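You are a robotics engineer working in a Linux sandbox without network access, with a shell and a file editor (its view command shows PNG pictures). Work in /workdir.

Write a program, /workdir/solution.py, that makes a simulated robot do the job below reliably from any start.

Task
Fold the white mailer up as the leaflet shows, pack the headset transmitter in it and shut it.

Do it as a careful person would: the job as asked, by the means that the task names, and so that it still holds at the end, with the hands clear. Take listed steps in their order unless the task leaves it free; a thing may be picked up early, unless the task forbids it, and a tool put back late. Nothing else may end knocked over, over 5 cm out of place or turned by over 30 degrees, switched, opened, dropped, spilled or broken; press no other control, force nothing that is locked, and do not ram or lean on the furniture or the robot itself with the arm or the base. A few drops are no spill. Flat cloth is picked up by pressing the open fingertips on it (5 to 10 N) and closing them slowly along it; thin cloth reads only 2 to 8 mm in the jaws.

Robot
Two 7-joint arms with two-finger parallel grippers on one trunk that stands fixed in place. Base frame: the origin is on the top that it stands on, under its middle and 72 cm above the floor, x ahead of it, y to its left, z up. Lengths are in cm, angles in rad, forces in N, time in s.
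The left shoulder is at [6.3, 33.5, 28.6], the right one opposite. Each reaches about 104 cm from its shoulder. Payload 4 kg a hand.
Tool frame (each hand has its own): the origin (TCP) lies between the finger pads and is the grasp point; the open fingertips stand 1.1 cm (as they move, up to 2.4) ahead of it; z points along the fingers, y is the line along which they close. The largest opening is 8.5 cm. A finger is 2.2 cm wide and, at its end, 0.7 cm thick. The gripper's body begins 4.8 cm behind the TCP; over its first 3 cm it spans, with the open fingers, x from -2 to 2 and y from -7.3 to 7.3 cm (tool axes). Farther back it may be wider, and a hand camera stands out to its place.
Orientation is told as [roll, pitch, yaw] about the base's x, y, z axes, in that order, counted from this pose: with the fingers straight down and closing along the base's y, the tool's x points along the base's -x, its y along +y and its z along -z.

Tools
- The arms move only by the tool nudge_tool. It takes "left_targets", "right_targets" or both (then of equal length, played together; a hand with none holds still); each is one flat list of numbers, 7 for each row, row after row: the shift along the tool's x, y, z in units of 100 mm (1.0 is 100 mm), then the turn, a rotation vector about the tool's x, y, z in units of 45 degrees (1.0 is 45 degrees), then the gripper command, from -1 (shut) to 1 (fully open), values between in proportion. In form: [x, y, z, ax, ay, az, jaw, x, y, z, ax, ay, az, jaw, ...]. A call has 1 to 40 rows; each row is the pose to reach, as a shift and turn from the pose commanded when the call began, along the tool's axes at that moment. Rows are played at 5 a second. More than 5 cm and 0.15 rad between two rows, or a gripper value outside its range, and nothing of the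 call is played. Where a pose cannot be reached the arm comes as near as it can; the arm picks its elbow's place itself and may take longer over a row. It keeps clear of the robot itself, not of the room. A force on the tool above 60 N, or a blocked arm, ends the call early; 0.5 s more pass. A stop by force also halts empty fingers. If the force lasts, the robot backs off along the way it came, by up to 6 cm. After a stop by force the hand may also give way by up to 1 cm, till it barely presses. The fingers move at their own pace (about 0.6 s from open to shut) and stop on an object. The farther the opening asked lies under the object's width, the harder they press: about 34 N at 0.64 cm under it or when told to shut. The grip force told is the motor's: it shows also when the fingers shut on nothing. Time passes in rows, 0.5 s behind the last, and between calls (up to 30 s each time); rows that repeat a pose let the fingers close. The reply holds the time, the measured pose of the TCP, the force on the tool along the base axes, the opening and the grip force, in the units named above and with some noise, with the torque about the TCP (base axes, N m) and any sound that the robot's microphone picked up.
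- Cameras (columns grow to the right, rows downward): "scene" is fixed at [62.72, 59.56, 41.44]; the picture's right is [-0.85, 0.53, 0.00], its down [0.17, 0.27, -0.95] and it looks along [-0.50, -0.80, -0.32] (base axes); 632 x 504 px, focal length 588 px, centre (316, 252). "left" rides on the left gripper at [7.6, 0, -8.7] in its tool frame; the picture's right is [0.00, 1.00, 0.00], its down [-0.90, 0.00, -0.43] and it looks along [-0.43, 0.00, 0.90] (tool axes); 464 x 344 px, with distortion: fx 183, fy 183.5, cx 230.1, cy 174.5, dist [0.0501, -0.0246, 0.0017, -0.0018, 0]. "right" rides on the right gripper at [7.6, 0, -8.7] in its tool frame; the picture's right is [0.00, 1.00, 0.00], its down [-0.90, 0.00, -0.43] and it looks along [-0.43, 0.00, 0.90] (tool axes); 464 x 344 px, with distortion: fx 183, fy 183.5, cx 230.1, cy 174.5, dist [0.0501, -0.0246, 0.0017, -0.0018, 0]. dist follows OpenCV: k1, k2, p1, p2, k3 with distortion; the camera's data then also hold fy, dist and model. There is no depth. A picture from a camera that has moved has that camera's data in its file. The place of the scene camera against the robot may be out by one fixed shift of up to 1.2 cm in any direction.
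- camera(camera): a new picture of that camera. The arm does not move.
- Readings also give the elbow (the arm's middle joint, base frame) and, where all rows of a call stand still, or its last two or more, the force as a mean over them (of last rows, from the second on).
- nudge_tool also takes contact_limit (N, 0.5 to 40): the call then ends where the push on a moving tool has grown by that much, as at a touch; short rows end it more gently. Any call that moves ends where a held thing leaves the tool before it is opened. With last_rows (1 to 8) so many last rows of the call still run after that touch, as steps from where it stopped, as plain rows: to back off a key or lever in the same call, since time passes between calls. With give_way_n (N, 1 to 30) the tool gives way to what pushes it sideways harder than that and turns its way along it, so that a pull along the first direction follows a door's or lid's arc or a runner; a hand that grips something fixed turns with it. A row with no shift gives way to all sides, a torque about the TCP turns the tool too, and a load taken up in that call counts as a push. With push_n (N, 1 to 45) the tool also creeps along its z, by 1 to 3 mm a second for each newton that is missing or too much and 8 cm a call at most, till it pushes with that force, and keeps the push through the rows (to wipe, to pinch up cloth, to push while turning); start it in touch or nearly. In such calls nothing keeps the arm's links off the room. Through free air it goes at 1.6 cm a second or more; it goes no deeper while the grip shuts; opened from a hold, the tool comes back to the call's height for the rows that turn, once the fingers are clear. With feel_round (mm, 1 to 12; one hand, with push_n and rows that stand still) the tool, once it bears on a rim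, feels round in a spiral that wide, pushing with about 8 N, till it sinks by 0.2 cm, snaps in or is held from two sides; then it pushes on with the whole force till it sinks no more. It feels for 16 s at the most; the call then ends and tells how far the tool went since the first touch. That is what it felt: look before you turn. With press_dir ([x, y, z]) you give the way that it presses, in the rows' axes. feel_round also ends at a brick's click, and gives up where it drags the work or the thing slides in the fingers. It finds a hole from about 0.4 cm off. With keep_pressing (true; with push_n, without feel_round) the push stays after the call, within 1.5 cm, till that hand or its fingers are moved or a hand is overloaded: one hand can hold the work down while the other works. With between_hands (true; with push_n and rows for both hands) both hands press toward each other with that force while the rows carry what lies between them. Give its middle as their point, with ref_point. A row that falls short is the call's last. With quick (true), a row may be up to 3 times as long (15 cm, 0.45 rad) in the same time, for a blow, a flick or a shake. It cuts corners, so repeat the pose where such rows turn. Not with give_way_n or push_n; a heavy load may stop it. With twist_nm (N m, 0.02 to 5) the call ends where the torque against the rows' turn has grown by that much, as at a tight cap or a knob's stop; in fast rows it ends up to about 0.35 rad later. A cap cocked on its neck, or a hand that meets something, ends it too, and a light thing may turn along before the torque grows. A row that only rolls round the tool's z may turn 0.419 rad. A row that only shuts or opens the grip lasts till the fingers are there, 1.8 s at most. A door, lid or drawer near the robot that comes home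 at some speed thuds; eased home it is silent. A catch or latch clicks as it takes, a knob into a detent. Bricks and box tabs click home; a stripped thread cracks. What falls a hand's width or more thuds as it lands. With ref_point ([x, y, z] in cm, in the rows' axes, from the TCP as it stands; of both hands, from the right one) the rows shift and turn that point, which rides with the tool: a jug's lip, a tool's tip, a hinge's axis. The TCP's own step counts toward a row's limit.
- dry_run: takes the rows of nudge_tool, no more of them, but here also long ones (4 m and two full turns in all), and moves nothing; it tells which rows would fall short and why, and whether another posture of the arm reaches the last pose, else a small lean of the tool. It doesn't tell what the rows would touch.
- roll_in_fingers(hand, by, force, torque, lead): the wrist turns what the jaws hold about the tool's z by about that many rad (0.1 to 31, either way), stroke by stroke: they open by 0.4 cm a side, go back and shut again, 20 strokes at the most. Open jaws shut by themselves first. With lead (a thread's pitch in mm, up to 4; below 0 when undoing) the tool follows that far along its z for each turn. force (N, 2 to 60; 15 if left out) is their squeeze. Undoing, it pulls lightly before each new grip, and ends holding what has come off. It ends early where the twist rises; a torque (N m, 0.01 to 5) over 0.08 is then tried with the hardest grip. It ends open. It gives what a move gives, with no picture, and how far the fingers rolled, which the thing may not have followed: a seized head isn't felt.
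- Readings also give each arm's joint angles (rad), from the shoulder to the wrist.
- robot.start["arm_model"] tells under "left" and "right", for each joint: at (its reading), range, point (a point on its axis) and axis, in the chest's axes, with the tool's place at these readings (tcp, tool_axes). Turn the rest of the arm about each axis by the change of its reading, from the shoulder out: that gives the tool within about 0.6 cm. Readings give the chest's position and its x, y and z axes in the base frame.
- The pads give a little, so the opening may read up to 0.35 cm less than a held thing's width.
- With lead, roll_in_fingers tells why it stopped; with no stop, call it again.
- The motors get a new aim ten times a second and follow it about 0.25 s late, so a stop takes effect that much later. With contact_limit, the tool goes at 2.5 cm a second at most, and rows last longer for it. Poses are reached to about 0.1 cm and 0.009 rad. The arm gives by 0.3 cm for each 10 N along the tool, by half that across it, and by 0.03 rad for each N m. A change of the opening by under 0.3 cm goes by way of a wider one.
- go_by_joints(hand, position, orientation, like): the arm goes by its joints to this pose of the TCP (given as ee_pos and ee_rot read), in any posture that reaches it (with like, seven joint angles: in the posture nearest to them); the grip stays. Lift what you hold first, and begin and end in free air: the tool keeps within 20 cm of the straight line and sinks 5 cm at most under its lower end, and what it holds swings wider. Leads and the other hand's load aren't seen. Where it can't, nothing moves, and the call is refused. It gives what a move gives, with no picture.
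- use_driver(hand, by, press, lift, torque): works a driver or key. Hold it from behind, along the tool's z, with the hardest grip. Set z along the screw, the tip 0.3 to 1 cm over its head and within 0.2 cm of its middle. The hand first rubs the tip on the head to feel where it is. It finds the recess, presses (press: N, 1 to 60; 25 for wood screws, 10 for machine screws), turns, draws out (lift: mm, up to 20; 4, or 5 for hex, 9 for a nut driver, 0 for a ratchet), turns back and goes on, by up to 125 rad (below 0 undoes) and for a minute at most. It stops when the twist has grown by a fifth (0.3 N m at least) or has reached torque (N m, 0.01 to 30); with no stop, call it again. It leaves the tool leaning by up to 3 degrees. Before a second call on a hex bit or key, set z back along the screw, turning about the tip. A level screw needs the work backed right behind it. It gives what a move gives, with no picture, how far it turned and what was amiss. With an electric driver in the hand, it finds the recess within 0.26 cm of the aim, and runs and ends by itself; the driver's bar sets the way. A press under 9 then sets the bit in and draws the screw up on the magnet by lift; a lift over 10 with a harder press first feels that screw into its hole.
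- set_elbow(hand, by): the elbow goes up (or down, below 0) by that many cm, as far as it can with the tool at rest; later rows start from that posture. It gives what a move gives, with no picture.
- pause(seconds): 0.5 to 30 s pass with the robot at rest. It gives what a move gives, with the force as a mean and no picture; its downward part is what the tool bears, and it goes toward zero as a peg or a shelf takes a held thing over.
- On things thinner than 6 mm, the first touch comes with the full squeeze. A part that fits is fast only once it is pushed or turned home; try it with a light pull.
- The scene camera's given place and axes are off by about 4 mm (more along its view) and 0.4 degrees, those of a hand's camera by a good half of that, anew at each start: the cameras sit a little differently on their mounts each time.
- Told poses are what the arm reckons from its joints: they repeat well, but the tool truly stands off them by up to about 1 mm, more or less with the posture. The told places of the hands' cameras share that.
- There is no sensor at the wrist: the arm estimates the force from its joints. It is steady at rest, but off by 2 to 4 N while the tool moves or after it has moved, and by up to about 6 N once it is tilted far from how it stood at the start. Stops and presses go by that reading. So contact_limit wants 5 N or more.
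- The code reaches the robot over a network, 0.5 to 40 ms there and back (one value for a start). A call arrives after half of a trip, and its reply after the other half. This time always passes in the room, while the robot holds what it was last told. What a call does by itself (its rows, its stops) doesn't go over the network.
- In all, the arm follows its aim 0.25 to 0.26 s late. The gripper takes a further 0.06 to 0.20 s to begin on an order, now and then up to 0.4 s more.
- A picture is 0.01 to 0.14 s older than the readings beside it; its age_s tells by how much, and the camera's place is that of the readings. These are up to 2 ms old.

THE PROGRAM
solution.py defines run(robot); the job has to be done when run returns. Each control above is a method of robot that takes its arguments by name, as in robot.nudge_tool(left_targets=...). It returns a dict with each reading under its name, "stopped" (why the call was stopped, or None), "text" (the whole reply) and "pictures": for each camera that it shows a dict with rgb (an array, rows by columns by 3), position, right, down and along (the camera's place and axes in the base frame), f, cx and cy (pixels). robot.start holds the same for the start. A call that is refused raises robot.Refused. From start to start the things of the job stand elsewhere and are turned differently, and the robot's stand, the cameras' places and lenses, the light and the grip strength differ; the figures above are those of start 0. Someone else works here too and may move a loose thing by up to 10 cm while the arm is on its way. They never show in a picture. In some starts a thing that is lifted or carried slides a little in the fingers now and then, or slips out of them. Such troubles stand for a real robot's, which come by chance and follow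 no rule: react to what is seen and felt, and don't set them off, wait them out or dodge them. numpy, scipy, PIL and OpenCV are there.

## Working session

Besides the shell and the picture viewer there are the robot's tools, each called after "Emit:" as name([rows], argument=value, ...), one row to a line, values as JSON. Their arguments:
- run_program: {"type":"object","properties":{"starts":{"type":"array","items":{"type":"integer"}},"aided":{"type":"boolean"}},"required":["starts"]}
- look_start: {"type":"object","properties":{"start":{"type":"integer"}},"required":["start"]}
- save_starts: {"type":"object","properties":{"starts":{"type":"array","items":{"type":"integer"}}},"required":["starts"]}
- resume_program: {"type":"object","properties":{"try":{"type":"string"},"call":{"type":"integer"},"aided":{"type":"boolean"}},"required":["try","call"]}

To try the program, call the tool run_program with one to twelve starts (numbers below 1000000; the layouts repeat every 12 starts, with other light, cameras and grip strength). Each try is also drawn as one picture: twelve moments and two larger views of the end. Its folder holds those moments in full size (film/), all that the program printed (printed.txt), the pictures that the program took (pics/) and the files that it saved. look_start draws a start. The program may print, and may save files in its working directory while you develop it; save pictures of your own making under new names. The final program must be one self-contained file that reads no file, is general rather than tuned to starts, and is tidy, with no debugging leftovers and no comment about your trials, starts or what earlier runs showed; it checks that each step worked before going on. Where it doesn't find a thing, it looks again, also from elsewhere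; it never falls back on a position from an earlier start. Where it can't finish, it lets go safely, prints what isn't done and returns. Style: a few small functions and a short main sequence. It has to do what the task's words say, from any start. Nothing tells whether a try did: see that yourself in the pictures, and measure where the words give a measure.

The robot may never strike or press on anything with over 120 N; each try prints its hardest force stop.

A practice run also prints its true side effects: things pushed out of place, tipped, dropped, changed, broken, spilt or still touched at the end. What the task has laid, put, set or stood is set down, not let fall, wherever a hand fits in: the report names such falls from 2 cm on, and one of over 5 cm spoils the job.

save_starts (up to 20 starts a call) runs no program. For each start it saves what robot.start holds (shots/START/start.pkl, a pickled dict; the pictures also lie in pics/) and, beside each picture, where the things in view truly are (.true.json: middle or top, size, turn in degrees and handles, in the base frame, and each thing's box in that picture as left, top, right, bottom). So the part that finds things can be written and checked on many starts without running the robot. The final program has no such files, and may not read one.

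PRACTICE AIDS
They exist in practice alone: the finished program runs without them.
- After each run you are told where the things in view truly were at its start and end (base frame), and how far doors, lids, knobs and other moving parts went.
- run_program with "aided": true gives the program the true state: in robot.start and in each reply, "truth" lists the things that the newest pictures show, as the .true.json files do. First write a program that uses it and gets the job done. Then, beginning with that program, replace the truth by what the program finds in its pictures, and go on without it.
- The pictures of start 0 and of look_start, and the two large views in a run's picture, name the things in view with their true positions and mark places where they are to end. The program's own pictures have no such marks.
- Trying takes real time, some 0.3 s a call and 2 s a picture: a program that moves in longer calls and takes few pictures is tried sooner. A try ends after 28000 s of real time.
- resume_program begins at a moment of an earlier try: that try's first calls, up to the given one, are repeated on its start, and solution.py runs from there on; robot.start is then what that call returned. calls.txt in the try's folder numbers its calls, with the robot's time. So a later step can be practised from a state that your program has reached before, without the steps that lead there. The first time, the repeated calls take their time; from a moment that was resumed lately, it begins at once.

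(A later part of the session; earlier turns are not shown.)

```bash
cd /workdir; cp dev/main.py dev/bak/main_033.py; for s in 24 25 26 27 28 29 30 31 32 33 34 35; do echo "# $s: $(grep 'see TRANS' runs/033_start$s/log.txt | head -5 | sed 's/see TRANSMITTER //; s/|.*//' | tr '\n' ';' | cut -c1-330)"; done; grep -h "PRINT\|refused\|! stop" runs/033_start*/log.txt | sed 's/row [0-9]*//' | cut -c1-110 | sort | uniq -c
```

```text
# 24: [224] 22.95 -35.96 -46.2 q=0.68 err -0.25 -0.06 0.8 E [  5. -35.] ;[226] 23.31 -36.16 -48.1 q=0.81 err 0.11 -0.26 -1.1 E [ 16. -27.] ;[236] 21.76 -12.49 0.6 q=0.80 err 0.16 -0.09 -0.4 E [  8. -24.] ;
# 25: [222] 17.27 -33.72 37.3 q=0.83 err -0.23 -0.22 -0.7 E [  5. -35.] ;[224] 17.80 -33.38 36.7 q=0.76 err 0.30 0.12 -1.3 E [ 18. -20.] ;[234] 21.72 -12.59 0.7 q=0.77 err 0.22 -0.09 -0.3 E [  7. -23.] ;
# 26: [223] 17.52 -33.91 -88.8 q=0.59 err -0.08 -0.11 0.2 E [  5. -35.] ;[225] 17.69 -33.99 -88.8 q=0.76 err 0.09 -0.19 0.2 E [ 13. -20.] ;[227] 17.97 -33.30 -88.9 q=0.49 err 0.37 0.50 0.1 E [ 15. -20.] ;[239] 17.70 -33.91 -90.6 q=0.68 err 0.10 -0.11 -1.6 E [  5. -36.] ;[241] 18.00 -33.26 -88.7 q=0.47 err 0.40 0.54 0.3 E [ 14. -18.] ;
# 27: [227] 20.58 -36.69 -55.5 q=0.82 err -0.12 0.01 -1.5 E [  5. -36.] ;[229] 20.88 -36.93 -56.5 q=0.75 err 0.18 -0.23 -2.5 E [ 16. -26.] ;[239] 21.50 -12.40 -1.3 q=0.77 err -0.30 0.00 -0.3 E [  8. -24.] ;
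# 28: [233] 21.30 -31.09 -1.7 q=0.75 err 0.00 0.01 1.3 E [  5. -35.] ;[235] 21.97 -31.08 -3.7 q=0.79 err 0.67 0.02 -0.7 E [ 16. -26.] ;[245] 21.84 -12.28 0.0 q=0.76 err -0.06 0.12 0.0 E [  7. -22.] ;
# 29: [230] 16.87 -32.13 -0.6 q=0.75 err 0.17 -0.03 -0.6 E [  5. -35.] ;[232] 16.67 -32.13 -2.0 q=0.71 err -0.03 -0.03 -2.0 E [ 19. -23.] ;[242] 23.23 -12.31 1.4 q=0.74 err 0.53 0.09 0.4 E [  7. -22.] ;
# 30: [230] 17.71 -25.22 36.7 q=0.86 err -0.09 -0.12 0.7 E [  5. -36.] ;[232] 18.10 -24.83 36.0 q=0.81 err 0.30 0.27 0.0 E [ 13. -21.] ;[242] 21.47 -12.19 0.3 q=0.77 err -0.43 0.01 0.3 E [  7. -22.] ;
# 31: [221] 21.95 -45.32 0.1 q=0.34 err 22.35 -22.42 -36.9 E [  5. -35.] ;[223] -0.58 -23.24 37.3 q=0.75 err -0.18 -0.34 0.3 E [ 14. -20.] ;[225] -0.64 -23.26 37.0 q=0.61 err -0.24 -0.36 -0.0 E [ 10. -16.] ;[235] 20.85 -12.38 -2.7 q=0.78 err -0.45 0.02 -0.7 E [  7. -24.] ;
# 32: [222] 16.70 -28.43 -75.7 q=0.68 err -0.20 0.07 0.3 E [  5. -35.] ;[224] 16.60 -28.73 -77.9 q=0.53 err -0.30 -0.23 -1.9 E [ 10. -18.] ;[236] 16.65 -28.42 -76.2 q=0.66 err -0.25 0.08 -0.2 E [  6. -36.] ;[238] 16.66 -28.68 -77.5 q=0.53 err -0.24 -0.18 -1.5 E [  9. -17.] ;[250] 16.70 -28.38 -76.2 q=0.71 err -0.20 0.12 -0.2 E [  6. -
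# 33: [230] 17.64 -35.56 71.6 q=0.67 err -0.06 -0.16 2.6 E [  5. -35.] ;[232] 17.76 -35.70 69.9 q=0.54 err 0.06 -0.30 0.9 E [ 16. -20.] ;[244] 17.64 -35.56 72.1 q=0.67 err -0.06 -0.16 3.1 E [  5. -36.] ;[246] 17.72 -35.70 69.7 q=0.59 err 0.02 -0.30 0.7 E [ 15. -19.] ;[258] 17.60 -35.51 71.4 q=0.68 err -0.10 -0.11 2.4 E [  6. -38.] ;
# 34: [226] 26.30 -27.10 90.9 q=0.98 err 0.10 0.00 -0.1 E [  5. -36.] ;[228] 26.35 -26.72 91.1 q=0.81 err 0.15 0.38 0.1 E [ 11. -22.] ;[238] 22.77 -12.44 0.0 q=0.81 err 0.37 -0.04 0.0 E [  6. -21.] ;
# 35: [232] 16.06 -29.89 -1.3 q=0.82 err -0.24 -0.09 0.7 E [  6. -37.] ;[234] 16.65 -29.84 -1.4 q=0.75 err 0.35 -0.04 0.6 E [ 18. -20.] ;[244] 21.17 -12.18 0.1 q=0.76 err -0.33 0.02 0.1 E [  5. -21.] ;
     19    ! stop stopped in  (left hand): the held thing left the tool; the commanded pose is now the measured one
     32    ! stop stopped in  (right hand): the held thing left the tool; the commanded pose is now the measured one
      9 PRINT Could not pack the transmitter: the transmitter is no longer there
      3 PRINT GAVE UP
```

```bash
cd /workdir && wc -l dev/main.py && cat dev/main.py | sed -n 1,420p
```

```text
815 dev/main.py
"""Fold the white mailer as its leaflet shows, pack the headset transmitter in it and shut it.

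The flat blank is slid to the table's edge, where a finger can get under its flaps. One hand holds the
card while the other folds; each crease is bent far past square, since it springs back.
Places on the mailer are (u, v, z): u toward its front wall, v along it, z up from the table, in cm.
Angles are in degrees. A pose is (position of the TCP, tool axes, opening).
"""
import itertools
import re

import cv2
import numpy as np
from scipy.spatial.transform import Rotation as Rot

DOWN = np.diag([-1., 1., -1.])
HAND = {1: 'left', -1: 'right'}
SHOULDER = {'left': np.array([6.3, 33.5, 28.6]), 'right': np.array([6.3, -33.5, 28.6])}
WRIST = 31.
# Balls (x, y, z, radius) that cover the finger links, the cameras and the wrist, in the tool's frame.
BALLS = np.array([[0, 5.5, -6.5, 2], [0, -5.5, -6.5, 2], [7.6, 0, -8.7, 3], [-3.5, 0, -10, 2.5],
                  [-4, 0, -19, 4.6], [0, 0, -WRIST, 6]])

CARD = .3
RIM = 5.38
LID_HINGE = np.array([-5.25, 5.2])


class Trouble(Exception):
    """A step did not go as it should."""


def expect(ok, trouble):
    if not ok:
        raise Trouble(trouble)


# ---------------------------------------------------------------- geometry

def turn(axis, degrees):
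    return Rot.from_euler(axis, degrees, degrees=True).as_matrix()


def polar(degrees):
    return np.array([np.cos(np.radians(degrees)), np.sin(np.radians(degrees))])


class Frame:
    """Place and heading of a thing on the table; calling it turns (u, v, z) into base coordinates."""

    def __init__(self, x, y, yaw):
        self.x, self.y, self.yaw = x, y, yaw

    def __call__(self, *p):
        return np.array([self.x, self.y, 0.]) + turn('z', self.yaw) @ np.array(p, float)

    def away(self, other):
        return np.hypot(self.x - other.x, self.y - other.y)

    def tool(self, camera, forward=0., left=0.):
        """Axes of a hand with its camera toward that bearing and its wrist leaning toward +u and +v."""
        return turn('z', self.yaw) @ turn('y', forward) @ turn('x', -left) @ turn('z', camera + 180) @ DOWN


def finger_reach(gap):
    """How far the fingertips stand ahead of the TCP at this opening."""
    return np.sqrt(5.75 ** 2 - (gap / 2 - .57) ** 2) - 3.32


def tip_pose(p, R, gap=0., x=0., y=0.):
    """Pose that puts the point (x, y) of the fingertips' plane at p."""
    return p - R @ np.array([x, y, finger_reach(gap)]), R, gap


def resting(p, R, gap=0.):
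    """Pose that puts the lowest edge or corner of the fingertips at p."""
    x, y = -np.sign(R[2, :2].round(3))
    return tip_pose(p, R, gap, 1.1 * x, (.7 + gap / 2) * y)


def behind(angle, r):
    """Point of a flap's outer face, r from its crease, as (outward, up)."""
    return r * polar(angle) + CARD / 2 * polar(angle - 90) + [0, CARD / 2]


def on_tuck(lid, tuck, r):
    """Point of the tuck flap, r from its crease, as (u, z)."""
    return LID_HINGE + 10 * polar(90 - lid) + r * polar(90 - lid - tuck)


def posture(h, p, R):
    """Joint angles near those with which the arm reaches this pose with its elbow up."""
    x, y, _ = p - WRIST * R[:, 2] - SHOULDER[h]
    azimuth, inward = np.arctan2(y, x), .4 * (p[1] < -12)
    twist = (np.arctan2(R[1, 0], R[0, 0]) - azimuth + np.pi) % (2 * np.pi) - np.pi
    return [azimuth + inward, .4, inward, 2., 0., .9, twist]


# ---------------------------------------------------------------- the robot

class Bench:
    """The robot, with what it has found out about the table and the mailer."""

    def __init__(self, robot):
        self.robot, self.now, self.clicks = robot, dict(robot.start), 0
        self.aim = {h: (*self.pose(h), min(self.gap(h), 8.5)) for h in SHOULDER}
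        self.camera_shift = np.zeros(3)
        self.box = self.edge = self.wall = None
        self.raised = set()

    def call(self, name, **args):
        reply = getattr(self.robot, name)(**args)
        self.now.update(reply)
        self.clicks += 'click' in reply['text']
        return reply

    def pose(self, h):
        return np.array(self.now[h + '_ee_pos']), Rot.from_euler('xyz', self.now[h + '_ee_rot']).as_matrix() @ DOWN

    def gap(self, h):
        return self.now[h + '_finger_gap']

    def lag(self, h):
        """How far the hand is held back from its aim; the arm gives 1 cm for about 25 N."""
        return np.linalg.norm(self.pose(h)[0] - self.aim[h][0])

    def take_stock(self, *hands):
        """Count further moves from where these hands truly are."""
        for h in hands:
            self.aim[h] = (*self.pose(h), self.aim[h][2])

    def path(self, h, poses, step):
        (p, R, _), path = self.aim[h], []
        for q, Q, gap in poses:
            spin = Rot.from_matrix(R.T @ Q).as_rotvec()
            n = max(1, int(np.ceil(max(np.linalg.norm(q - p) / step, np.linalg.norm(spin) / .14) - 1e-6)))
            path += [(p + (q - p) * k, R @ Rot.from_rotvec(spin * k).as_matrix(), gap) for k in np.arange(1, n + 1) / n]
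            p, R = q, Q
        return path

    def move(self, h, *poses, step=3., still=0, carrying=False):
        """Go through the poses, step cm a row, and stay for some rows."""
        path = self.path(h, poses + poses[-1:] * still, step)
        while path:
            part, path, (p, R, _) = path[:40], path[40:], self.aim[h]
            rows = [[*R.T @ (q - p) / 10, *Rot.from_matrix(R.T @ Q).as_rotvec() * 4 / np.pi, gap / 4.25 - 1] for q, Q, gap in part]
            reply = self.call('nudge_tool', **{h + '_targets': np.ravel(rows).tolist()})
            why, self.aim[h] = reply['stopped'] or '', part[-1]
            if why or 'out of reach' in reply['text']:
                short, held = self.lag(h), {g: self.aim[g] for g in SHOULDER if g != h and self.lag(g) > .2}
                self.take_stock(*SHOULDER if why else [h])
                if 'left the tool' in why and not carrying:
                    for other, pose in held.items():
                        self.move(other, pose)
                    path = self.path(h, part[int(re.search(r'row (\d+)', why).group(1)) - 1:] + path, step)
                else:
                    expect(not why and short < 1, why or f'the {h} hand cannot reach')

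    def shift(self, h, by, gap=None, **how):
        p, R, now = self.aim[h]
        self.move(h, (p + by, R, now if gap is None else gap), **how)

    def travel(self, h, pose):
        """Go to a pose through free air; by the joints if the hand has to turn far or the elbow leans toward the wall."""
        p, R, _ = pose
        like, spin = posture(h, p, R), Rot.from_matrix(R.T @ self.aim[h][1]).magnitude()
        leaning = p[1] < -12 and self.now[h + '_joint angles'][2] < 0
        if leaning or max(spin, abs(like[6] - posture(h, *self.aim[h][:2])[6])) > 1.9:
            reply = self.call('go_by_joints', hand=h, position=p.tolist(), like=like,
                              orientation=Rot.from_matrix(R @ DOWN).as_euler('xyz').tolist())
            self.take_stock(h)
            expect(not reply['stopped'], reply['stopped'])
        self.move(h, pose, still=1)
        self.take_stock(h)

    def picture(self, camera='right'):
        picture = dict(self.call('camera', camera=camera)['pictures'][camera])
        if camera == 'right':
            picture['position'] = picture['position'] + self.pose('right')[1] @ self.camera_shift
        return picture


def press(a, h, spot, R, gap, depth):
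    """Hold the card down with the fingertips."""
    a.move(h, resting(spot + [0, 0, 8], R, gap), resting(spot + [0, 0, 1], R, gap))
    a.move(h, resting(spot - [0, 0, depth], R, gap), step=.5)
    expect(.3 < a.lag(h) < depth + .5, 'the fingers did not come to bear on the card')


def pinch(a, h, *way, thick):
    """Go along the way with open fingers and shut them at its end, on card of about this thickness."""
    a.move(h, *way, still=1)
    a.move(h, (way[-1][0] + way[-1][1][:, 2] * (finger_reach(way[-1][2]) - finger_reach(0)), way[-1][1], 0.), still=4)
    expect(abs(a.gap(h) - thick) < .18, 'the fingers did not close on the card')


def let_go(a, h, by=6.):
    """Open the fingers a little and draw them back."""
    p, R, _ = a.aim[h]
    gap = min(max(a.gap(h) + 1., 3.5), 8.5)
    a.move(h, (p, R, gap), still=2)
    a.move(h, (p - by * R[:, 2], R, gap))


def park_left(a):
    a.travel('left', tip_pose(np.array([43., 33., 18.]), Frame(0, 0, 0).tool(0, 20), a.aim['left'][2]))


# ---------------------------------------------------------------- seeing

def outline(z, *lines, foot=None, flips=((1, 1), (1, -1))):
    """Points (u, v, z, foot) along an edge, each with the direction that leads off the thing, to the lines' right."""
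    rows = []
    for line, flip in itertools.product(lines, flips):
        for p, q in zip(np.array(line[:-1]), np.array(line[1:])):
            n, way = int(np.linalg.norm(q - p) / .8) + 1, (q - p) / np.linalg.norm(q - p)
            rows += [(*(p + (q - p) * k) * flip, z, z if foot is None else foot, way[1] * flip[0], -way[0] * flip[1])
                     for k in (np.arange(n) + .5) / n]
    return np.array(rows)


FOUR = ((1, 1), (1, -1), (-1, 1), (-1, -1))
FLAPS = outline(CARD, [(5.3, 8.6), (5.3, 13.4)], [(4.9, 14.2), (4.65, 18.85), (3.8, 18.85)], [(1.7, 18.85), (0, 18.85)],
                [(3.8, 7.9), (3.8, 7.45), (1.65, 7.45), (1.65, 7.9), (3.8, 7.9)], flips=FOUR)
WINGS = outline(CARD, [(-11.5, 9.1), (-12.8, 10.1), (-15, 11.35), (-17.3, 11.35)])
BLANK = np.r_[FLAPS, WINGS, outline(CARD, [(10.2, 1.2), (10.2, 8)]),
              outline(CARD, [(10.05, 8), (10.05, 10.3), (8.55, 12.8), (5.5, 12.8)], flips=FOUR)]
FRONT = outline(5.15, [(5.32, 1.2), (5.32, 8.2)], foot=.1)
BOX = np.r_[FRONT, outline(5.25, [(5.3, 8.42), (-2.5, 8.42)], foot=.1),
            outline(5.15, [(5.1, 1.2), (5.1, 7.2)], [(5.4, 7.2), (5.4, 1.2)])]
TRANSMITTER = outline(2.4, [(4.25, 0), (4.25, 2.4), (0, 2.4)], foot=.1, flips=FOUR)
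TABLE_FRONT = outline(0, [(0, 0), (0, 30)], flips=FOUR[:1])
TABLE_CORNER = np.r_[TABLE_FRONT, outline(0, [(-14, 0), (0, 0)], flips=FOUR[:1])]


def half(shape, side):
    return shape[side * shape[:, 1] > 0]


def wood(picture, cast=1.):
    """How orange each pixel is, in a light whose red is that many times its blue."""
    red, _, blue = np.moveaxis(cv2.GaussianBlur(picture['rgb'].astype(np.float32), (0, 0), .7), -1, 0)
    return np.clip(2.5 * (red - cast * blue) / np.percentile(red, 85), 0, None)


def white(picture):
    red, _, blue = np.moveaxis(picture['rgb'].astype(np.float32), -1, 0)
    level = np.percentile(blue, 92)
    return blue / level - np.minimum(wood(picture, np.median((red / (blue + 1))[blue >= level])), .5) / 2


def black(picture):
    """How dark and colourless each pixel is; the part of the picture that shows the hand's own fingers is left out."""
    red = cv2.morphologyEx(picture['rgb'][..., 0].astype(np.float32), cv2.MORPH_OPEN, np.ones((5, 5)))
    shade = -np.minimum(red / np.percentile(red, 85), .6) - np.minimum(wood(picture), .5)
    shade[int(picture['cy']) + 22:] = np.nan
    return shade


def sample(picture, shade, points):
    """Values of a map of the picture at these places of the room; NaN where they are out of view."""
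    axes = np.array([picture[name] for name in ('right', 'down', 'along')])
    x, y, depth = np.moveaxis((points - picture['position']) @ axes.T, -1, 0)
    x, y = x / np.maximum(depth, 1), y / np.maximum(depth, 1)
    k1, k2, p1, p2, k3 = picture['dist']
    r = np.minimum(x * x + y * y, 3)
    bulge = 1 + r * (k1 + r * (k2 + r * k3))
    column = picture['cx'] + picture['f'] * (x * bulge + 2 * p1 * x * y + p2 * (r + 2 * x * x))
    row = picture['cy'] + picture['fy'] * (y * bulge + 2 * p2 * x * y + p1 * (r + 2 * y * y))
    return cv2.remap(np.float32(shade), np.float32(column), np.float32(row), cv2.INTER_LINEAR, borderValue=np.nan)


def fit(picture, shade, shape, places, width=.25):
    """For each place (x, y, yaw), how clearly the shade drops across the shape's edge: nearly 1 at best."""
    x, y, yaw = np.transpose(places)[..., None]
    u, v, top, foot, du, dv = shape.T
    spin = np.exp(1j * np.radians(yaw))
    at, off = x + 1j * y + spin * (u + 1j * v), spin * (du + 1j * dv)
    view = complex(*picture['position'][:2]) - at
    z = np.where((view / off).real > 0, foot, top)
    off = off * width * np.hypot(np.abs(view), picture['position'][2] - z) / 28
    inside, outside = (sample(picture, shade, np.stack([p.real, p.imag, z], -1)) for p in (at - off, at + off))
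    return np.nan_to_num(np.tanh((inside - outside) / .25)).mean(1)


def match(picture, tone, shape, guess, spans):
    """Frame within the spans (cm, cm, degrees) of the guess at which the shape fits best, and how well it fits."""
    shade, best = tone(picture), np.array([[guess.x, guess.y, guess.yaw]])
    unit = np.array([1, 1, 60 / np.abs(shape[:, :2]).max()])
    spans = spans / unit
    for step, width, keep in ((1, .8, 80), (.4, .4, 20), (.15, .2, 2), (.04, .13, 1)):
        around = list(itertools.product(*(np.arange(-n, n + 1) for n in np.round(spans / step))))
        places = (best[:, None] + step * unit * around).reshape(-1, 3)
        scores = [fit(picture, shade, shape, part, width) for part in np.array_split(places, len(places) // 2000 + 1)]
        best, spans = places[np.argsort(-np.concatenate(scores))[:keep]], np.minimum(spans, step)
    return Frame(*best[0]), fit(picture, shade, shape, best)[0]


def shows(picture, tone, shape, at):
    return fit(picture, tone(picture), shape, [(at.x, at.y, at.yaw)], .35)[0]


def find_mailer(a, shape, camera=0):
    """Look down on the mailer, again from higher up if it is not found and from above it if it has moved."""
    height = 17
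    for _ in range(4):
        a.travel('right', tip_pose(a.box(polar(camera)[0], 0, height), a.box.tool(camera), 8.5))
        box, quality = match(a.picture(), white, shape, a.box, (13, 16, 45))
        if quality < .52:
            height += 5
            continue
        moved, a.box, height = box.away(a.box), box, 17
        if moved < 4:
            return box
    raise Trouble('the mailer was not found')


def survey(a):
    """Find the table's front edge, and its right end, behind which a wall may stand."""
    base = Frame(0, 0, 0)
    corner, quality = match(a.picture(), wood, TABLE_CORNER, Frame(30, -45, 0), (12, 12, 3))
    park_left(a)
    if quality < .6:
        a.travel('right', tip_pose(np.array([32., -26., 22.]), base.tool(0), 8.5))
        corner, quality = match(a.picture(), wood, TABLE_CORNER, Frame(30, -45, 0), (15, 20, 3))
    expect(quality > .5, "the table's corner was not found")
    a.edge, a.wall, a.box = corner.x, corner.y, Frame(corner.x - 12, 0, 0)


def true_up_camera(a):
    """Look at the blank from two opposite sides: its size tells the camera's height, the difference its sideways error."""
    shots = [(find_mailer(a, BLANK, camera), a.picture()) for camera in (0, 180)]

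    def views(rise):
        return [match(dict(shot, position=shot['position'] + [0, 0, rise]), white, FLAPS, box, (.5, .5, 1)) for box, shot in shots]
    rise = max(np.linspace(-.8, .8, 17), key=lambda rise: sum(quality for _, quality in views(rise)))
    first, second = (box(0, 0, 0) for box, _ in views(rise))
    expect(np.linalg.norm(first - second) < 1.6, 'the blank was moved')
    a.camera_shift = a.camera_shift + a.pose('right')[1].T @ ((first - second) / 2 + [0, 0, rise])


# ---------------------------------------------------------------- folding the walls

def slide_to_edge(a, shape, camera, slack=1.25, yaw=0.):
    """Slide the card till its flaps overhang the table.

    It lags behind the pressed fingertips, the more the longer the stroke; it turns only while it slides, and a flat lid trails.
    """
    flat, lid_up = shape is BLANK, shape is not BLANK and camera == 0
    for _ in range(12):
        box = find_mailer(a, shape, camera)
        miss, spin = np.array([a.edge - 2.5 - box.x, 10.5 - box.y, 0]), yaw - box.yaw
        if abs(miss[0]) + abs(spin) / 3 < slack and abs(miss[1]) < 2 * slack:
            return box
        way = miss / max(1, np.linalg.norm(miss) / 7.5)
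        if np.linalg.norm(way) < abs(spin) / 4:
            way[1] = np.copysign(min(abs(spin) / 4, 6), way[1])
        gain = min(1.1 + .2 * flat + .1 * np.linalg.norm(way), 1.75)
        spin = np.clip(spin - way[1] * .6 * flat, -22, 22) * gain * 1.2
        start = box(1, 0, -.05) if lid_up else np.maximum(box(0, 0, -.05) - way / 2, (15.5, -8.5, -1))
        end = box(0, 0, 0) + gain * way + turn('z', spin) @ (start - box(0, 0, 0))

        def hand(k, up=0.):
            R = Frame(0, 0, box.yaw + spin * (k - .25 * flat)).tool(camera, 10 * lid_up)
            return resting(start + (end - start) * k + [0, 0, up], R, 8.5)
        a.move('right', hand(0, 8), hand(0, 2))
        a.move('right', hand(0), step=1., still=1)
        a.move('right', *map(hand, np.linspace(.1, 1, 10)))
        a.move('right', hand(1, 2), hand(1, 8))
        a.box = Frame(box.x + way[0], box.y + way[1], box.yaw + spin / 3)
    raise Trouble('the card would not slide to the edge')


def lay_out(a):
    slide_to_edge(a, BLANK, 0, .75, -1.)
    true_up_camera(a)


def crease_back(a):
    """Hold the back wall down and swing the base up, which leaves the back wall raised enough to get behind it."""
    box = slide_to_edge(a, FLAPS, 180)
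    press(a, 'right', box(-9.2, 0, CARD), box.tool(180, -38), 8.5, .9)

    def finger(u, z):
        return tip_pose(box(u, 5, z), box.tool(0, 40), x=-1.1)

    def lift(angle):
        return finger(*10.5 * polar(angle) + behind(angle * 1.28, 3.9) - [5.25, 0])
    a.move('left', finger(14, 10), finger(12, 2), finger(11, -2), finger(9, -2))
    a.move('left', *map(lift, (-4, *range(0, 106, 7))), step=1.2)
    a.call('pause', seconds=4)
    a.move('left', *map(lift, (90, 75, 60, 45, 32)), finger(14, 10), step=2.)
    park_left(a)
    a.move('right', resting(box(-9, 0, 3), box.tool(180, -38), 8.5), resting(box(-8, -1, 9), box.tool(180, -20), 8.5))
    press(a, 'right', box(-2.5, -2, CARD), box.tool(180, -5), 8.5, .6)
    a.shift('right', (0, 0, 5))
    box = find_mailer(a, FLAPS, 180)
    expect(shows(a.picture(), white, WINGS, box) < .5, 'the back wall still lies flat')


def overfold(a, h, poses):
    """Push a wall down till its ears bear on the side flaps, and keep it there while the crease sets."""
    a.move(h, *poses, step=1.)
    expect(a.lag(h) > .45, 'the wall was not felt')
    a.call('pause', seconds=8)


def raise_front(a):
    box = slide_to_edge(a, FLAPS, 180)
    press(a, 'right', box(-2.5, -2, CARD), box.tool(180, -5), 8.5, .9)

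    def finger(u, z, lean=40):
        return tip_pose(box(u, 5.5, z), box.tool(0, lean), x=-1.1)

    def push(angle):
        return finger(*behind(angle, 3.9) + [5.25, 0], 40 - max(angle, 0) / 14)
    a.move('left', finger(14, 10), finger(13, 3), finger(11, -2), push(-32))
    overfold(a, 'left', map(push, (-15, *range(0, 131, 13), *range(135, 166, 5))))
    a.move('left', *map(push, (135, 110, 85, 60)), finger(12, 9), step=1.5)
    park_left(a)
    a.shift('right', (0, 0, 5))
```

```bash
cd /workdir && cat dev/main.py | sed -n 420,900p
```

```text
    a.shift('right', (0, 0, 5))


def raise_back(a):
    box = slide_to_edge(a, FLAPS, 180)
    press(a, 'left', box(-1, 16.4, CARD), box.tool(0, 20, 20), 0., 1.1)

    def push(angle, r, lean):
        out, z = behind(angle, r)
        return tip_pose(box(-5.25 - out, 4.5, z), box.tool(180, -lean), x=-1.1)
    a.move('right', push(100, 27, 0), push(65, 25, 10), push(45, 23.5, 15), push(42, 18, 20))
    a.move('right', push(52, 18, 22), push(64, 18, 26), push(74, 13, 34), push(84, 9, 40), push(88, 3.9, 40), step=1.5)
    overfold(a, 'right', (push(angle, 3.9, 58 - angle * .21) for angle in (100, 110, 120, *range(130, 166, 5))))
    a.move('right', push(135, 3.9, 28), push(110, 3.9, 35), push(80, 3.9, 40), push(72, 9, 40), step=1.5)
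    a.move('right', push(68, 15, 30), push(72, 28, 10), tip_pose(box(8, -3, 27), box.tool(180)))
    a.shift('left', (0, 0, 8))
    park_left(a)


def fold_ear(a, side, end):
    """Sweep a fingertip round the ear's crease; end is 1 for the front wall's ear and -1 for the back wall's."""
    box, h = a.box, HAND[side]

    def finger(u, v, z, angle=0):
        leans = (8, 10) if end > 0 else [np.interp(angle, (0, 60, 130), way) for way in ((39, 35, 22), (39, 28, 10))]
        return tip_pose(box(u, side * v, z), box.tool(0, leans[0], side * leans[1]))

    def push(angle):
        out, inward = np.interp(angle, (50, 100), (4.2, 3.3)) * polar(angle) + 1.15 * polar(angle - 90)
        return finger(end * (5.35 - inward), 8 + out, 1.9 if end > 0 else np.interp(angle, (60, 130), (1.7, 1.2)), angle)
    if end > 0:
        a.move(h, finger(9.5, 12, 10), finger(9.5, 12, 2))
    else:
        a.move(h, finger(0, 18, 12), finger(-3, 18, 9), finger(-9.6, 17, 2), finger(-9.8, 13.4, 1.7), finger(-9.3, 12.3, 1.7))
    a.move(h, *map(push, (*range(0, 121, 20), 135, 145, 154, 162)), step=1.2)
    expect(a.lag(h) < .6, 'an ear is stuck')
    a.call('pause', seconds=4)
    a.move(h, *map(push, (140, 110, 80, 50)), step=1.5)
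    a.move(h, finger(end * 2, 13.5, 3), finger(0, 13.5, 9))


def square_wall(a, side, end):
    """Wipe a folded ear down and inward, which stands its wall up square."""
    def finger(u, z):
        return tip_pose(a.box(end * u, side * 7.85, z), a.box.tool(0, 15 - 10 * end))
    a.move(HAND[side], finger(3.3, 8), finger(3.5, 5.8))
    a.move(HAND[side], finger(3.4, 4.85), finger(2.4, 4.55), step=.4, still=1)
    a.move(HAND[side], finger(2.4, 8))


def inner_finger(a, side, u, v, z, lean, outward=0., gap=0.):
    """Pose of the hand at a side flap, told by the place of the fingertip that is nearer to the box's middle."""
    return tip_pose(a.box(u, side * v, z), a.box.tool(0, lean, side * outward), gap, x=1.1, y=side * gap / 2)


def lift_flap(a, side):
    """Stand a side flap up by its overhanging edge; let go, it stays half raised."""
    def lift(angle):
        v, z = behind(angle, 4.)
        return 5.4, 9.5 + v, z - 2.9, 45
    for way, step in (([(9.5, 13.4, 5, 45), (8, 13.4, -3.6, 45), lift(-10)], 3.),
                      ([*map(lift, (0, 15, 30, 45, 60)), (5.4, 10.6, 3.5, 45), (5.4, 10.1, 5.5, 45)], 1.),
                      ([(5.6, 15, 5, 45), (5, 20, 4, 35, 20)], 2.)):
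        a.move(HAND[side], *(inner_finger(a, side, *place) for place in way), step=step)
        expect(a.lag(HAND[side]) < .6, 'the side flap is stuck')


def roll_flap(a, side):
    """Push a half raised flap up and over the ears, follow it down the inside with one finger and pinch it."""
    h = HAND[side]

    def finger(v, z, lean, gap=0., outward=0.):
        return inner_finger(a, side, 2.2, v, z, lean, outward, gap)

    def push(angle):
        v, z = behind(angle, 9.2)
        return finger(9 + v, z, 30 - angle / 8, 0., min(35, 65 - .6 * angle))
    a.move(h, finger(19, 3, 28, 0., 35))
    a.move(h, *map(push, range(30, 91, 15)), finger(7.45, 9, 15, 0., 5), finger(6.6, 8.4, 15), step=1.)
    for v, z, lean, gap in ((5.5, 7.6, 15, 3.5), (4.5, 5.5, 10, 4.4), (4.45, 3.9, 8, 4.1), (5., 2.4, 6, 3.5), (5.7, 1.75, 6, 2.8),
                            (6.4, 1.8, 6, 2.1), (7.1, 1.95, 6, 1.35), (7.95, 2.1, 6, 0.), (7.95, 2.3, 6, 0.)):
        expect(a.lag(h) < .7, 'the side flap is stuck')
        a.move(h, finger(v, z, lean, gap), step=.8, still=1)
    for _ in range(5):
        if a.gap(h) > 1.15:
            a.move(h, finger(7.95, 2.6, 6), finger(7.95, 2.3, 6), step=.15, still=3)
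    expect(.75 < a.gap(h) < 1.2, 'the side flap did not roll right over')


def seat_tabs(a, side):
    """Rub the inner wall down with an eased pinch till its tabs click into the slots, then press the rim flat."""
    box, h, clicks = a.box, HAND[side], a.clicks
    a.shift(h, (0, 0, -.4))
    for gap in (.85, .7, .95):
        a.shift(h, (0, 0, 0), gap=gap, still=3)
        a.shift(h, (0, 0, -1.25), step=.2)
        if a.clicks > clicks:
            break
        a.shift(h, (0, 0, 1.25), step=.4)
    a.shift(h, (0, 0, 0), gap=2.6, still=2)

    def finger(z, gap=0.):
        return resting(box(1, side * 7.75, z), box.tool(0, 6), gap)
    a.move(h, tip_pose(box(2, side * 7.95, 7), box.tool(0, 6), 2.6), finger(6.6), still=2)
    a.move(h, finger(RIM - 1.1), step=.3, still=2)
    a.move(h, finger(9))


def grip_wall(a, box, lean):
    """Take the finished right side wall between the right hand's fingers."""
    pinch(a, 'right', *(tip_pose(box(2.2, -7.95, z), box.tool(0, lean), 4.) for z in (8, 2.6)), thick=.95)


def fold_side(a, side):
    """Fold in both ears of a side and roll its flap over them; the right side (-1) comes first."""
    shape = np.r_[half(FLAPS if side < 0 else BOX, -side), FRONT if side in a.raised else half(FLAPS, side)]
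    box, clicks = slide_to_edge(a, shape, 0), a.clicks
    if side < 0:
        a.move('right', tip_pose(box(2, -16, 14), box.tool(0, 25, -20)))
        press(a, 'left', box(0, 3, CARD), box.tool(0, 21, 40), 0., 1.3)
    else:
        grip_wall(a, box, 6)
    if side not in a.raised:
        for work, end in itertools.product((fold_ear, square_wall) if side < 0 else (fold_ear,), (-1, 1)):
            work(a, side, end)
        a.raised.add(side)
    lift_flap(a, side)
    roll_flap(a, side)
    seat_tabs(a, side)
    expect(a.clicks > clicks, 'the tabs did not click home')
    a.shift('left', (2, 4, 9))
    park_left(a)
    let_go(a, 'right')


# ---------------------------------------------------------------- the lid

def place_box(a):
    """Stand the box where both hands reach its lid."""
    goal = Frame(min(a.edge - 3.5, 24), 5, 0)
    for _ in range(4):
        box = find_mailer(a, BOX)
        if box.away(goal) < 1 and abs(box.yaw) < 4:
            return box
        grip_wall(a, box, 10)
        a.move('right', *(tip_pose(goal(2.2, -7.95, z), goal.tool(0, 10)) for z in (2.7, 2.6)), step=1.5)
        let_go(a, 'right')
        a.box = goal
    raise Trouble('the box could not be moved into place')


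def fold_wing(a, side):
    """One hand holds the lid by its upper edge while the other sweeps a wing round its crease."""
    box, h, other = place_box(a), HAND[side], HAND[-side]

    def lid(z):
        return tip_pose(box(-5.25, -side * (1.5 + .36 * (z - 14.3)), z), box.tool(90 * side, 0, -20 * side), 4.)

    def finger(u, v, z=11.5):
        return tip_pose(box(u, side * v, z), box.tool(0, 30, 20 * side))

    def push(angle):
        out, inward = np.interp(angle, (50, 100), (3.4, 3.)) * polar(angle) + 1.15 * polar(angle - 90)
        return finger(inward - 5.25, 7.1 + out)
    ahead = tip_pose(box(4, -side * 9, 22), box.tool(45 * side, 0, -15 * side), 4.)
    a.move(h, finger(2, 16, 15))
    pinch(a, other, ahead, lid(22), lid(14.3), thick=CARD)
    a.shift(other, (0, 0, -.3))
    a.move(h, finger(-8.5, 14.5), finger(-8.5, 10.5))
    a.move(h, *map(push, (*range(0, 121, 20), 135, 145, 154)), step=1.2)
    expect(a.lag(h) < .6, 'a wing is stuck')
    a.call('pause', seconds=4)
    a.move(h, *map(push, (140, 110, 80, 55)), finger(2, 15, 13), step=1.5)
    let_go(a, other, 8.)
    a.move(other, ahead)
    park_left(a)


def hold_rim(a, box):
    """Press the right hand's two fingertips on the outer edge of the side wall, clear of the lid's way."""
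    *way, rim = (tip_pose(box(*p), box.tool(-90, 0, -18), 6.) for p in
                 ((4, -11, 17), (0, -9.5, 11), (0, -8.8, 6.4), (0, -8.8, RIM - 1)))
    a.move('right', *way)
    a.move('right', rim, step=.5, still=1)
    expect(.4 < a.lag('right') < 1.2, 'the fingers did not come to bear on the rim')


def crease_tuck(a):
    """Pinch the tuck flap and bend it forward, and the lid back out of the way of the packing."""
    box = place_box(a)
    hold_rim(a, box)

    def tuck(lid, angle, r=1.6, gap=0.):
        u, z = on_tuck(lid, angle, r)
        return tip_pose(box(u, 3 + .18 * (r - 1.6), z), box.tool(-90, lid + angle, 10), gap)
    ahead = tip_pose(box(4, 10, 23), box.tool(-45, 0, 10), 4.)
    pinch(a, 'left', ahead, tuck(0, 0, 6.5, 4.), tuck(0, 0, gap=4.), thick=CARD)
    a.move('left', *(tuck(-50 * k, 110 * k) for k in np.arange(1, 9) / 8), step=1.)
    expect(a.gap('left') > .15, 'the tuck flap slipped out')
    a.call('pause', seconds=3)
    a.move('left', tuck(-40, 90), tuck(-28, 63), step=1.5)
    let_go(a, 'left')
    park_left(a)
    a.shift('right', (0, 0, 8))


def close_lid(a, box):
    """Bring the lid down with the rear finger while the front one steers the tuck flap in behind the front wall."""
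    def on_lid(lid, s):
        return LID_HINGE + s * polar(90 - lid) + CARD / 2 * polar(180 - lid)

    def hand(rear, lean, gap):
        return tip_pose(box(rear[0], 2, rear[1]), box.tool(-90, lean, 15), gap, x=-1.1, y=gap / 2)

    def straddle(lid, front):
        along, off = np.array([polar(90 - lid), polar(180 - lid)]) @ (front - on_lid(lid, 0))
        rear = on_lid(lid, along - np.sqrt(5.3 ** 2 - off ** 2))
        return hand(rear, np.degrees(np.arctan2(rear[1] - front[1], front[0] - rear[0])), 5.3)

    def steer(lid, tuck, r=3.3):
        return straddle(lid, on_tuck(lid, tuck, r) + CARD / 2 * polar(180 - lid - tuck))
    a.move('left', tip_pose(box(6, 10, 24), box.tool(-45, 15, 10), 8.), hand((-3, 23), 12, 8.),
           hand((-10.8, 22), 12, 8.), hand((-10.8, 13.4), 10, 8.))
    a.move('left', *(hand(on_lid(lid, s), lean, 8.) for lid, s, lean in
                     ((-15, 8.6, 10), (0, 8.3, 10), (20, 7.5, 8), (40, 7, 0), (50, 7, -5), (57, 7, -8))), step=1.)
    a.move('left', *(hand(on_lid(57, 7), -8, gap) for gap in np.linspace(7.55, 5.3, 6)), still=1)
    a.move('left', steer(57, 62), steer(57, 76), steer(57, 90), steer(57, 108), steer(64, 108), steer(70, 106, 2.8), step=.5)
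    for lid, front in ((75, (4.8, 5.9)), (82, (5.2, 5.8)), (88, (5.3, 5.7)), (95, (5.3, 5.4))):
        expect(a.lag('left') < .6, 'the lid is stuck')
        a.move('left', straddle(lid, front), step=.4)
    a.call('pause', seconds=6)
    a.shift('left', (0, 0, 1.5), step=.5)
    a.shift('left', (0, 0, 8))


def shut(a):
    box = place_box(a)
    hold_rim(a, box)
    close_lid(a, box)
    park_left(a)
    a.shift('right', (0, 0, 10))
    a.travel('right', tip_pose(box(-3, 0, 14), box.tool(180), 8.5))
    expect(shows(a.picture(), white, FRONT, box) > .4, 'the lid did not stay down')


# ---------------------------------------------------------------- the transmitter

def clearance(a, p, R):
    """Room that the right hand has to the wall, the table, the leaflet, its own stand, the mast and its shoulder."""
    c, shoulder = p + BALLS[:, :3] @ R.T, SHOULDER['right']
    stand = np.linalg.norm(c[:, :2] - shoulder[:2], axis=1) - np.where(c[:, 2] > 20, 7, 5)
    room = np.min([c[:, 1] - a.wall, c[:, 2], c[:, 0] + 12, stand, np.linalg.norm(c[:, :2], axis=1) - 7.5], 0) - BALLS[:, 3]
    return min(room.min(), np.linalg.norm(c[-1] - shoulder) - 23.6)


def grasp_pose(thing, lean, tilt, up=0., gap=3.5):
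    """Pose of the hand with its fingers on the transmitter's long sides, or that much higher."""
    R = thing.tool(0, lean, tilt)
    z = max(1.3, .35 + 1.1 * abs(R[2, 0]) + 3.1 * abs(R[2, 1]))
    return (*tip_pose(thing(-.5 * np.tan(np.radians(lean)), 0, z + up), R, 4.8)[:2], gap)


def best_grasp(a, thing):
    """The most upright grasp that leaves the hand room, as (heading, lean, tilt)."""
    def merit(grasp):
        spin, lean, tilt = grasp
        p, R, _ = grasp_pose(Frame(thing.x, thing.y, thing.yaw + spin), lean, tilt)
        awkward = abs((spin + 90) % 180 - 90) / 30 + abs(tilt) / 12 + lean / 25
        twist = abs(posture('right', p, R)[6])
        return min(clearance(a, p, R), 2.5) - awkward - twist / 20 - 9 * (twist > 2.6)
    spins = [way + skew for way in (0, 180) for skew in (-20, -10, 0, 10, 20)]
    spin, lean, tilt = max(itertools.product(spins, range(0, 46, 5), (-12, -6, 0, 6, 12)), key=merit)
    return spin, lean, tilt


def find_transmitter(a):
    """Look over the table from one place after another."""
    for x, y, z, heading, lean in ((22, -24, 20, 0, 10), (18, -13, 24, 25, 35), (26, -8, 26, -20, 25)):
        view = Frame(x, y, heading)
        a.travel('right', tip_pose(view(0, 0, z), view.tool(0, lean), 8.5))
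        thing, quality = match(a.picture(), black, TRANSMITTER, Frame(a.edge - 22, y - 2, 0), (21, 22, 90))
        if quality > .62:
            return thing
    raise Trouble('the transmitter was not found')


def pick_up(a, thing):
    """Look at the transmitter from close by and grip it; gives the grasp's lean and tilt."""
    for _ in range(3):
        spin, lean, tilt = best_grasp(a, thing)
        p, R, _ = grasp_pose(Frame(thing.x, thing.y, thing.yaw + spin), lean, tilt, 11)
        a.travel('right', (p + [1, 2, 0], R, 7.5))
        seen, quality = match(a.picture(), black, TRANSMITTER, thing, (11, 11, 90))
        expect(quality > .6, 'the transmitter is no longer there')
        twist = (seen.yaw - thing.yaw + 90) % 180 - 90
        moved, thing = seen.away(thing), Frame(seen.x, seen.y, thing.yaw + twist)
        if moved < 1.5 and abs(twist) < 6:
            break
    grasp = Frame(thing.x, thing.y, thing.yaw + spin)
    a.move('right', *(grasp_pose(grasp, lean, tilt, up, 7.5) for up in (5, 2)))
    a.move('right', grasp_pose(grasp, lean, tilt, 0, 7.5), step=.7)
    expect(a.lag('right') < .4, 'the fingers came down on something')
    a.shift('right', (0, 0, 0), gap=3.5, still=4)
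    expect(4.3 < a.gap('right') < 5.9, 'the fingers missed the transmitter')
    return lean, tilt


def set_down(a, at, lean, tilt, floor, gap):
    a.move('right', grasp_pose(at, lean, tilt, floor + 1), step=1.5, carrying=True)
    a.move('right', grasp_pose(at, lean, tilt, floor - .1), step=.4, still=1, carrying=True)
    a.shift('right', (0, 0, 0), gap=gap, still=3)
    a.shift('right', (0, 0, 5))


def packed(a, box):
    """Whether something much darker than the rim covers the middle of the box."""
    picture = a.picture()
    middle, rim = (sample(picture, picture['rgb'][..., 2], np.array([[box(u, v, z) for u in np.arange(-2.5, 3, .5)] for v in span]))
                   for span, z in ((np.arange(-5, 5.5, .5), 2.5), ((-7.95, 7.95), RIM)))
    return np.percentile(middle, 25) < .53 * np.median(rim)


def pack(a):
    """Lay the transmitter lengthwise in the box; it is first moved into the open if it cannot be gripped upright."""
    box = place_box(a)
    if packed(a, box):
        return
    lean, tilt = pick_up(a, find_transmitter(a))
    if lean > 10 or tilt:
        spot = Frame(box.x - 2, box.y - 17.5, 0)
        a.shift('right', (0, 0, 1.5), carrying=True)
        set_down(a, spot, lean, tilt, 0, 7.5)
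        lean, tilt = pick_up(a, spot)
        expect(lean <= 10 and not tilt, 'the transmitter cannot be gripped upright')

    def over(u, v):
        return Frame(*box(u, v, 0)[:2], box.yaw + 90)
    a.shift('right', (0, 0, 1.5), carrying=True)
    a.move('right', *(grasp_pose(over(u, v), lean, 0, up) for u, v, up in
                      ((0, -16, 1.5), (2, -14, 6.8), (2, 0, 6.8), (.4, 0, 5))), carrying=True)
    set_down(a, over(.4, 0), lean, 0, CARD, 5.4)
    a.move('right', grasp_pose(over(3, 0), lean, 0, 9, 5.4), grasp_pose(over(4, 0), lean, 0, 15, 5.4))
    expect(packed(a, find_mailer(a, BOX)), 'the transmitter is not in the box')


# ---------------------------------------------------------------- the job

STEPS = (('find the table', survey),
         ('lay out the blank', lay_out),
         ('crease the back wall', crease_back),
         ('raise the front wall', raise_front),
         ('raise the back wall', raise_back),
         ('fold the right side', fold_side, -1),
         ('fold the left side', fold_side, 1),
         ('fold the left wing', fold_wing, 1),
         ('fold the right wing', fold_wing, -1),
         ('crease the tuck flap', crease_tuck),
         ('pack the transmitter', pack),
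         ('shut the lid', shut))


def back_off(a):
    """Set down what is carried, let go and bring both hands up out of the work."""
    for h in ('left', 'right'):
        try:
            if a.aim[h][2] == 3.5 and a.gap(h) > 4.2:
                p, R, gap = a.aim[h]
                a.call('nudge_tool', contact_limit=6, **{h + '_targets': [
                    float(v) for z in np.linspace(0, p[2] - 3, 12) for v in (*R.T @ [0, 0, -z / 10], 0, 0, 0, gap / 4.25 - 1)]})
                a.aim[h] = (*a.pose(h), gap)
            let_go(a, h)
            a.shift(h, (0, 0, max(0, 26 - a.aim[h][0][2])))
            if h == 'left':
                park_left(a)
        except (Trouble, a.robot.Refused) as trouble:
            print(f'The {h} hand could not back off: {trouble}')


def attempt(a, what, step, *args):
    for _ in range(3):
        try:
            step(a, *args)
            return True
        except (Trouble, a.robot.Refused) as trouble:
            print(f'Could not {what}: {trouble}')
            back_off(a)
    return False


def run(robot):
    a = Bench(robot)
    for k, step in enumerate(STEPS):
        if not attempt(a, *step):
            print('Not done: ' + ', '.join(what for what, *_ in STEPS[k:]) + '.')
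            return
    print('The mailer is folded, packed and shut.')
```

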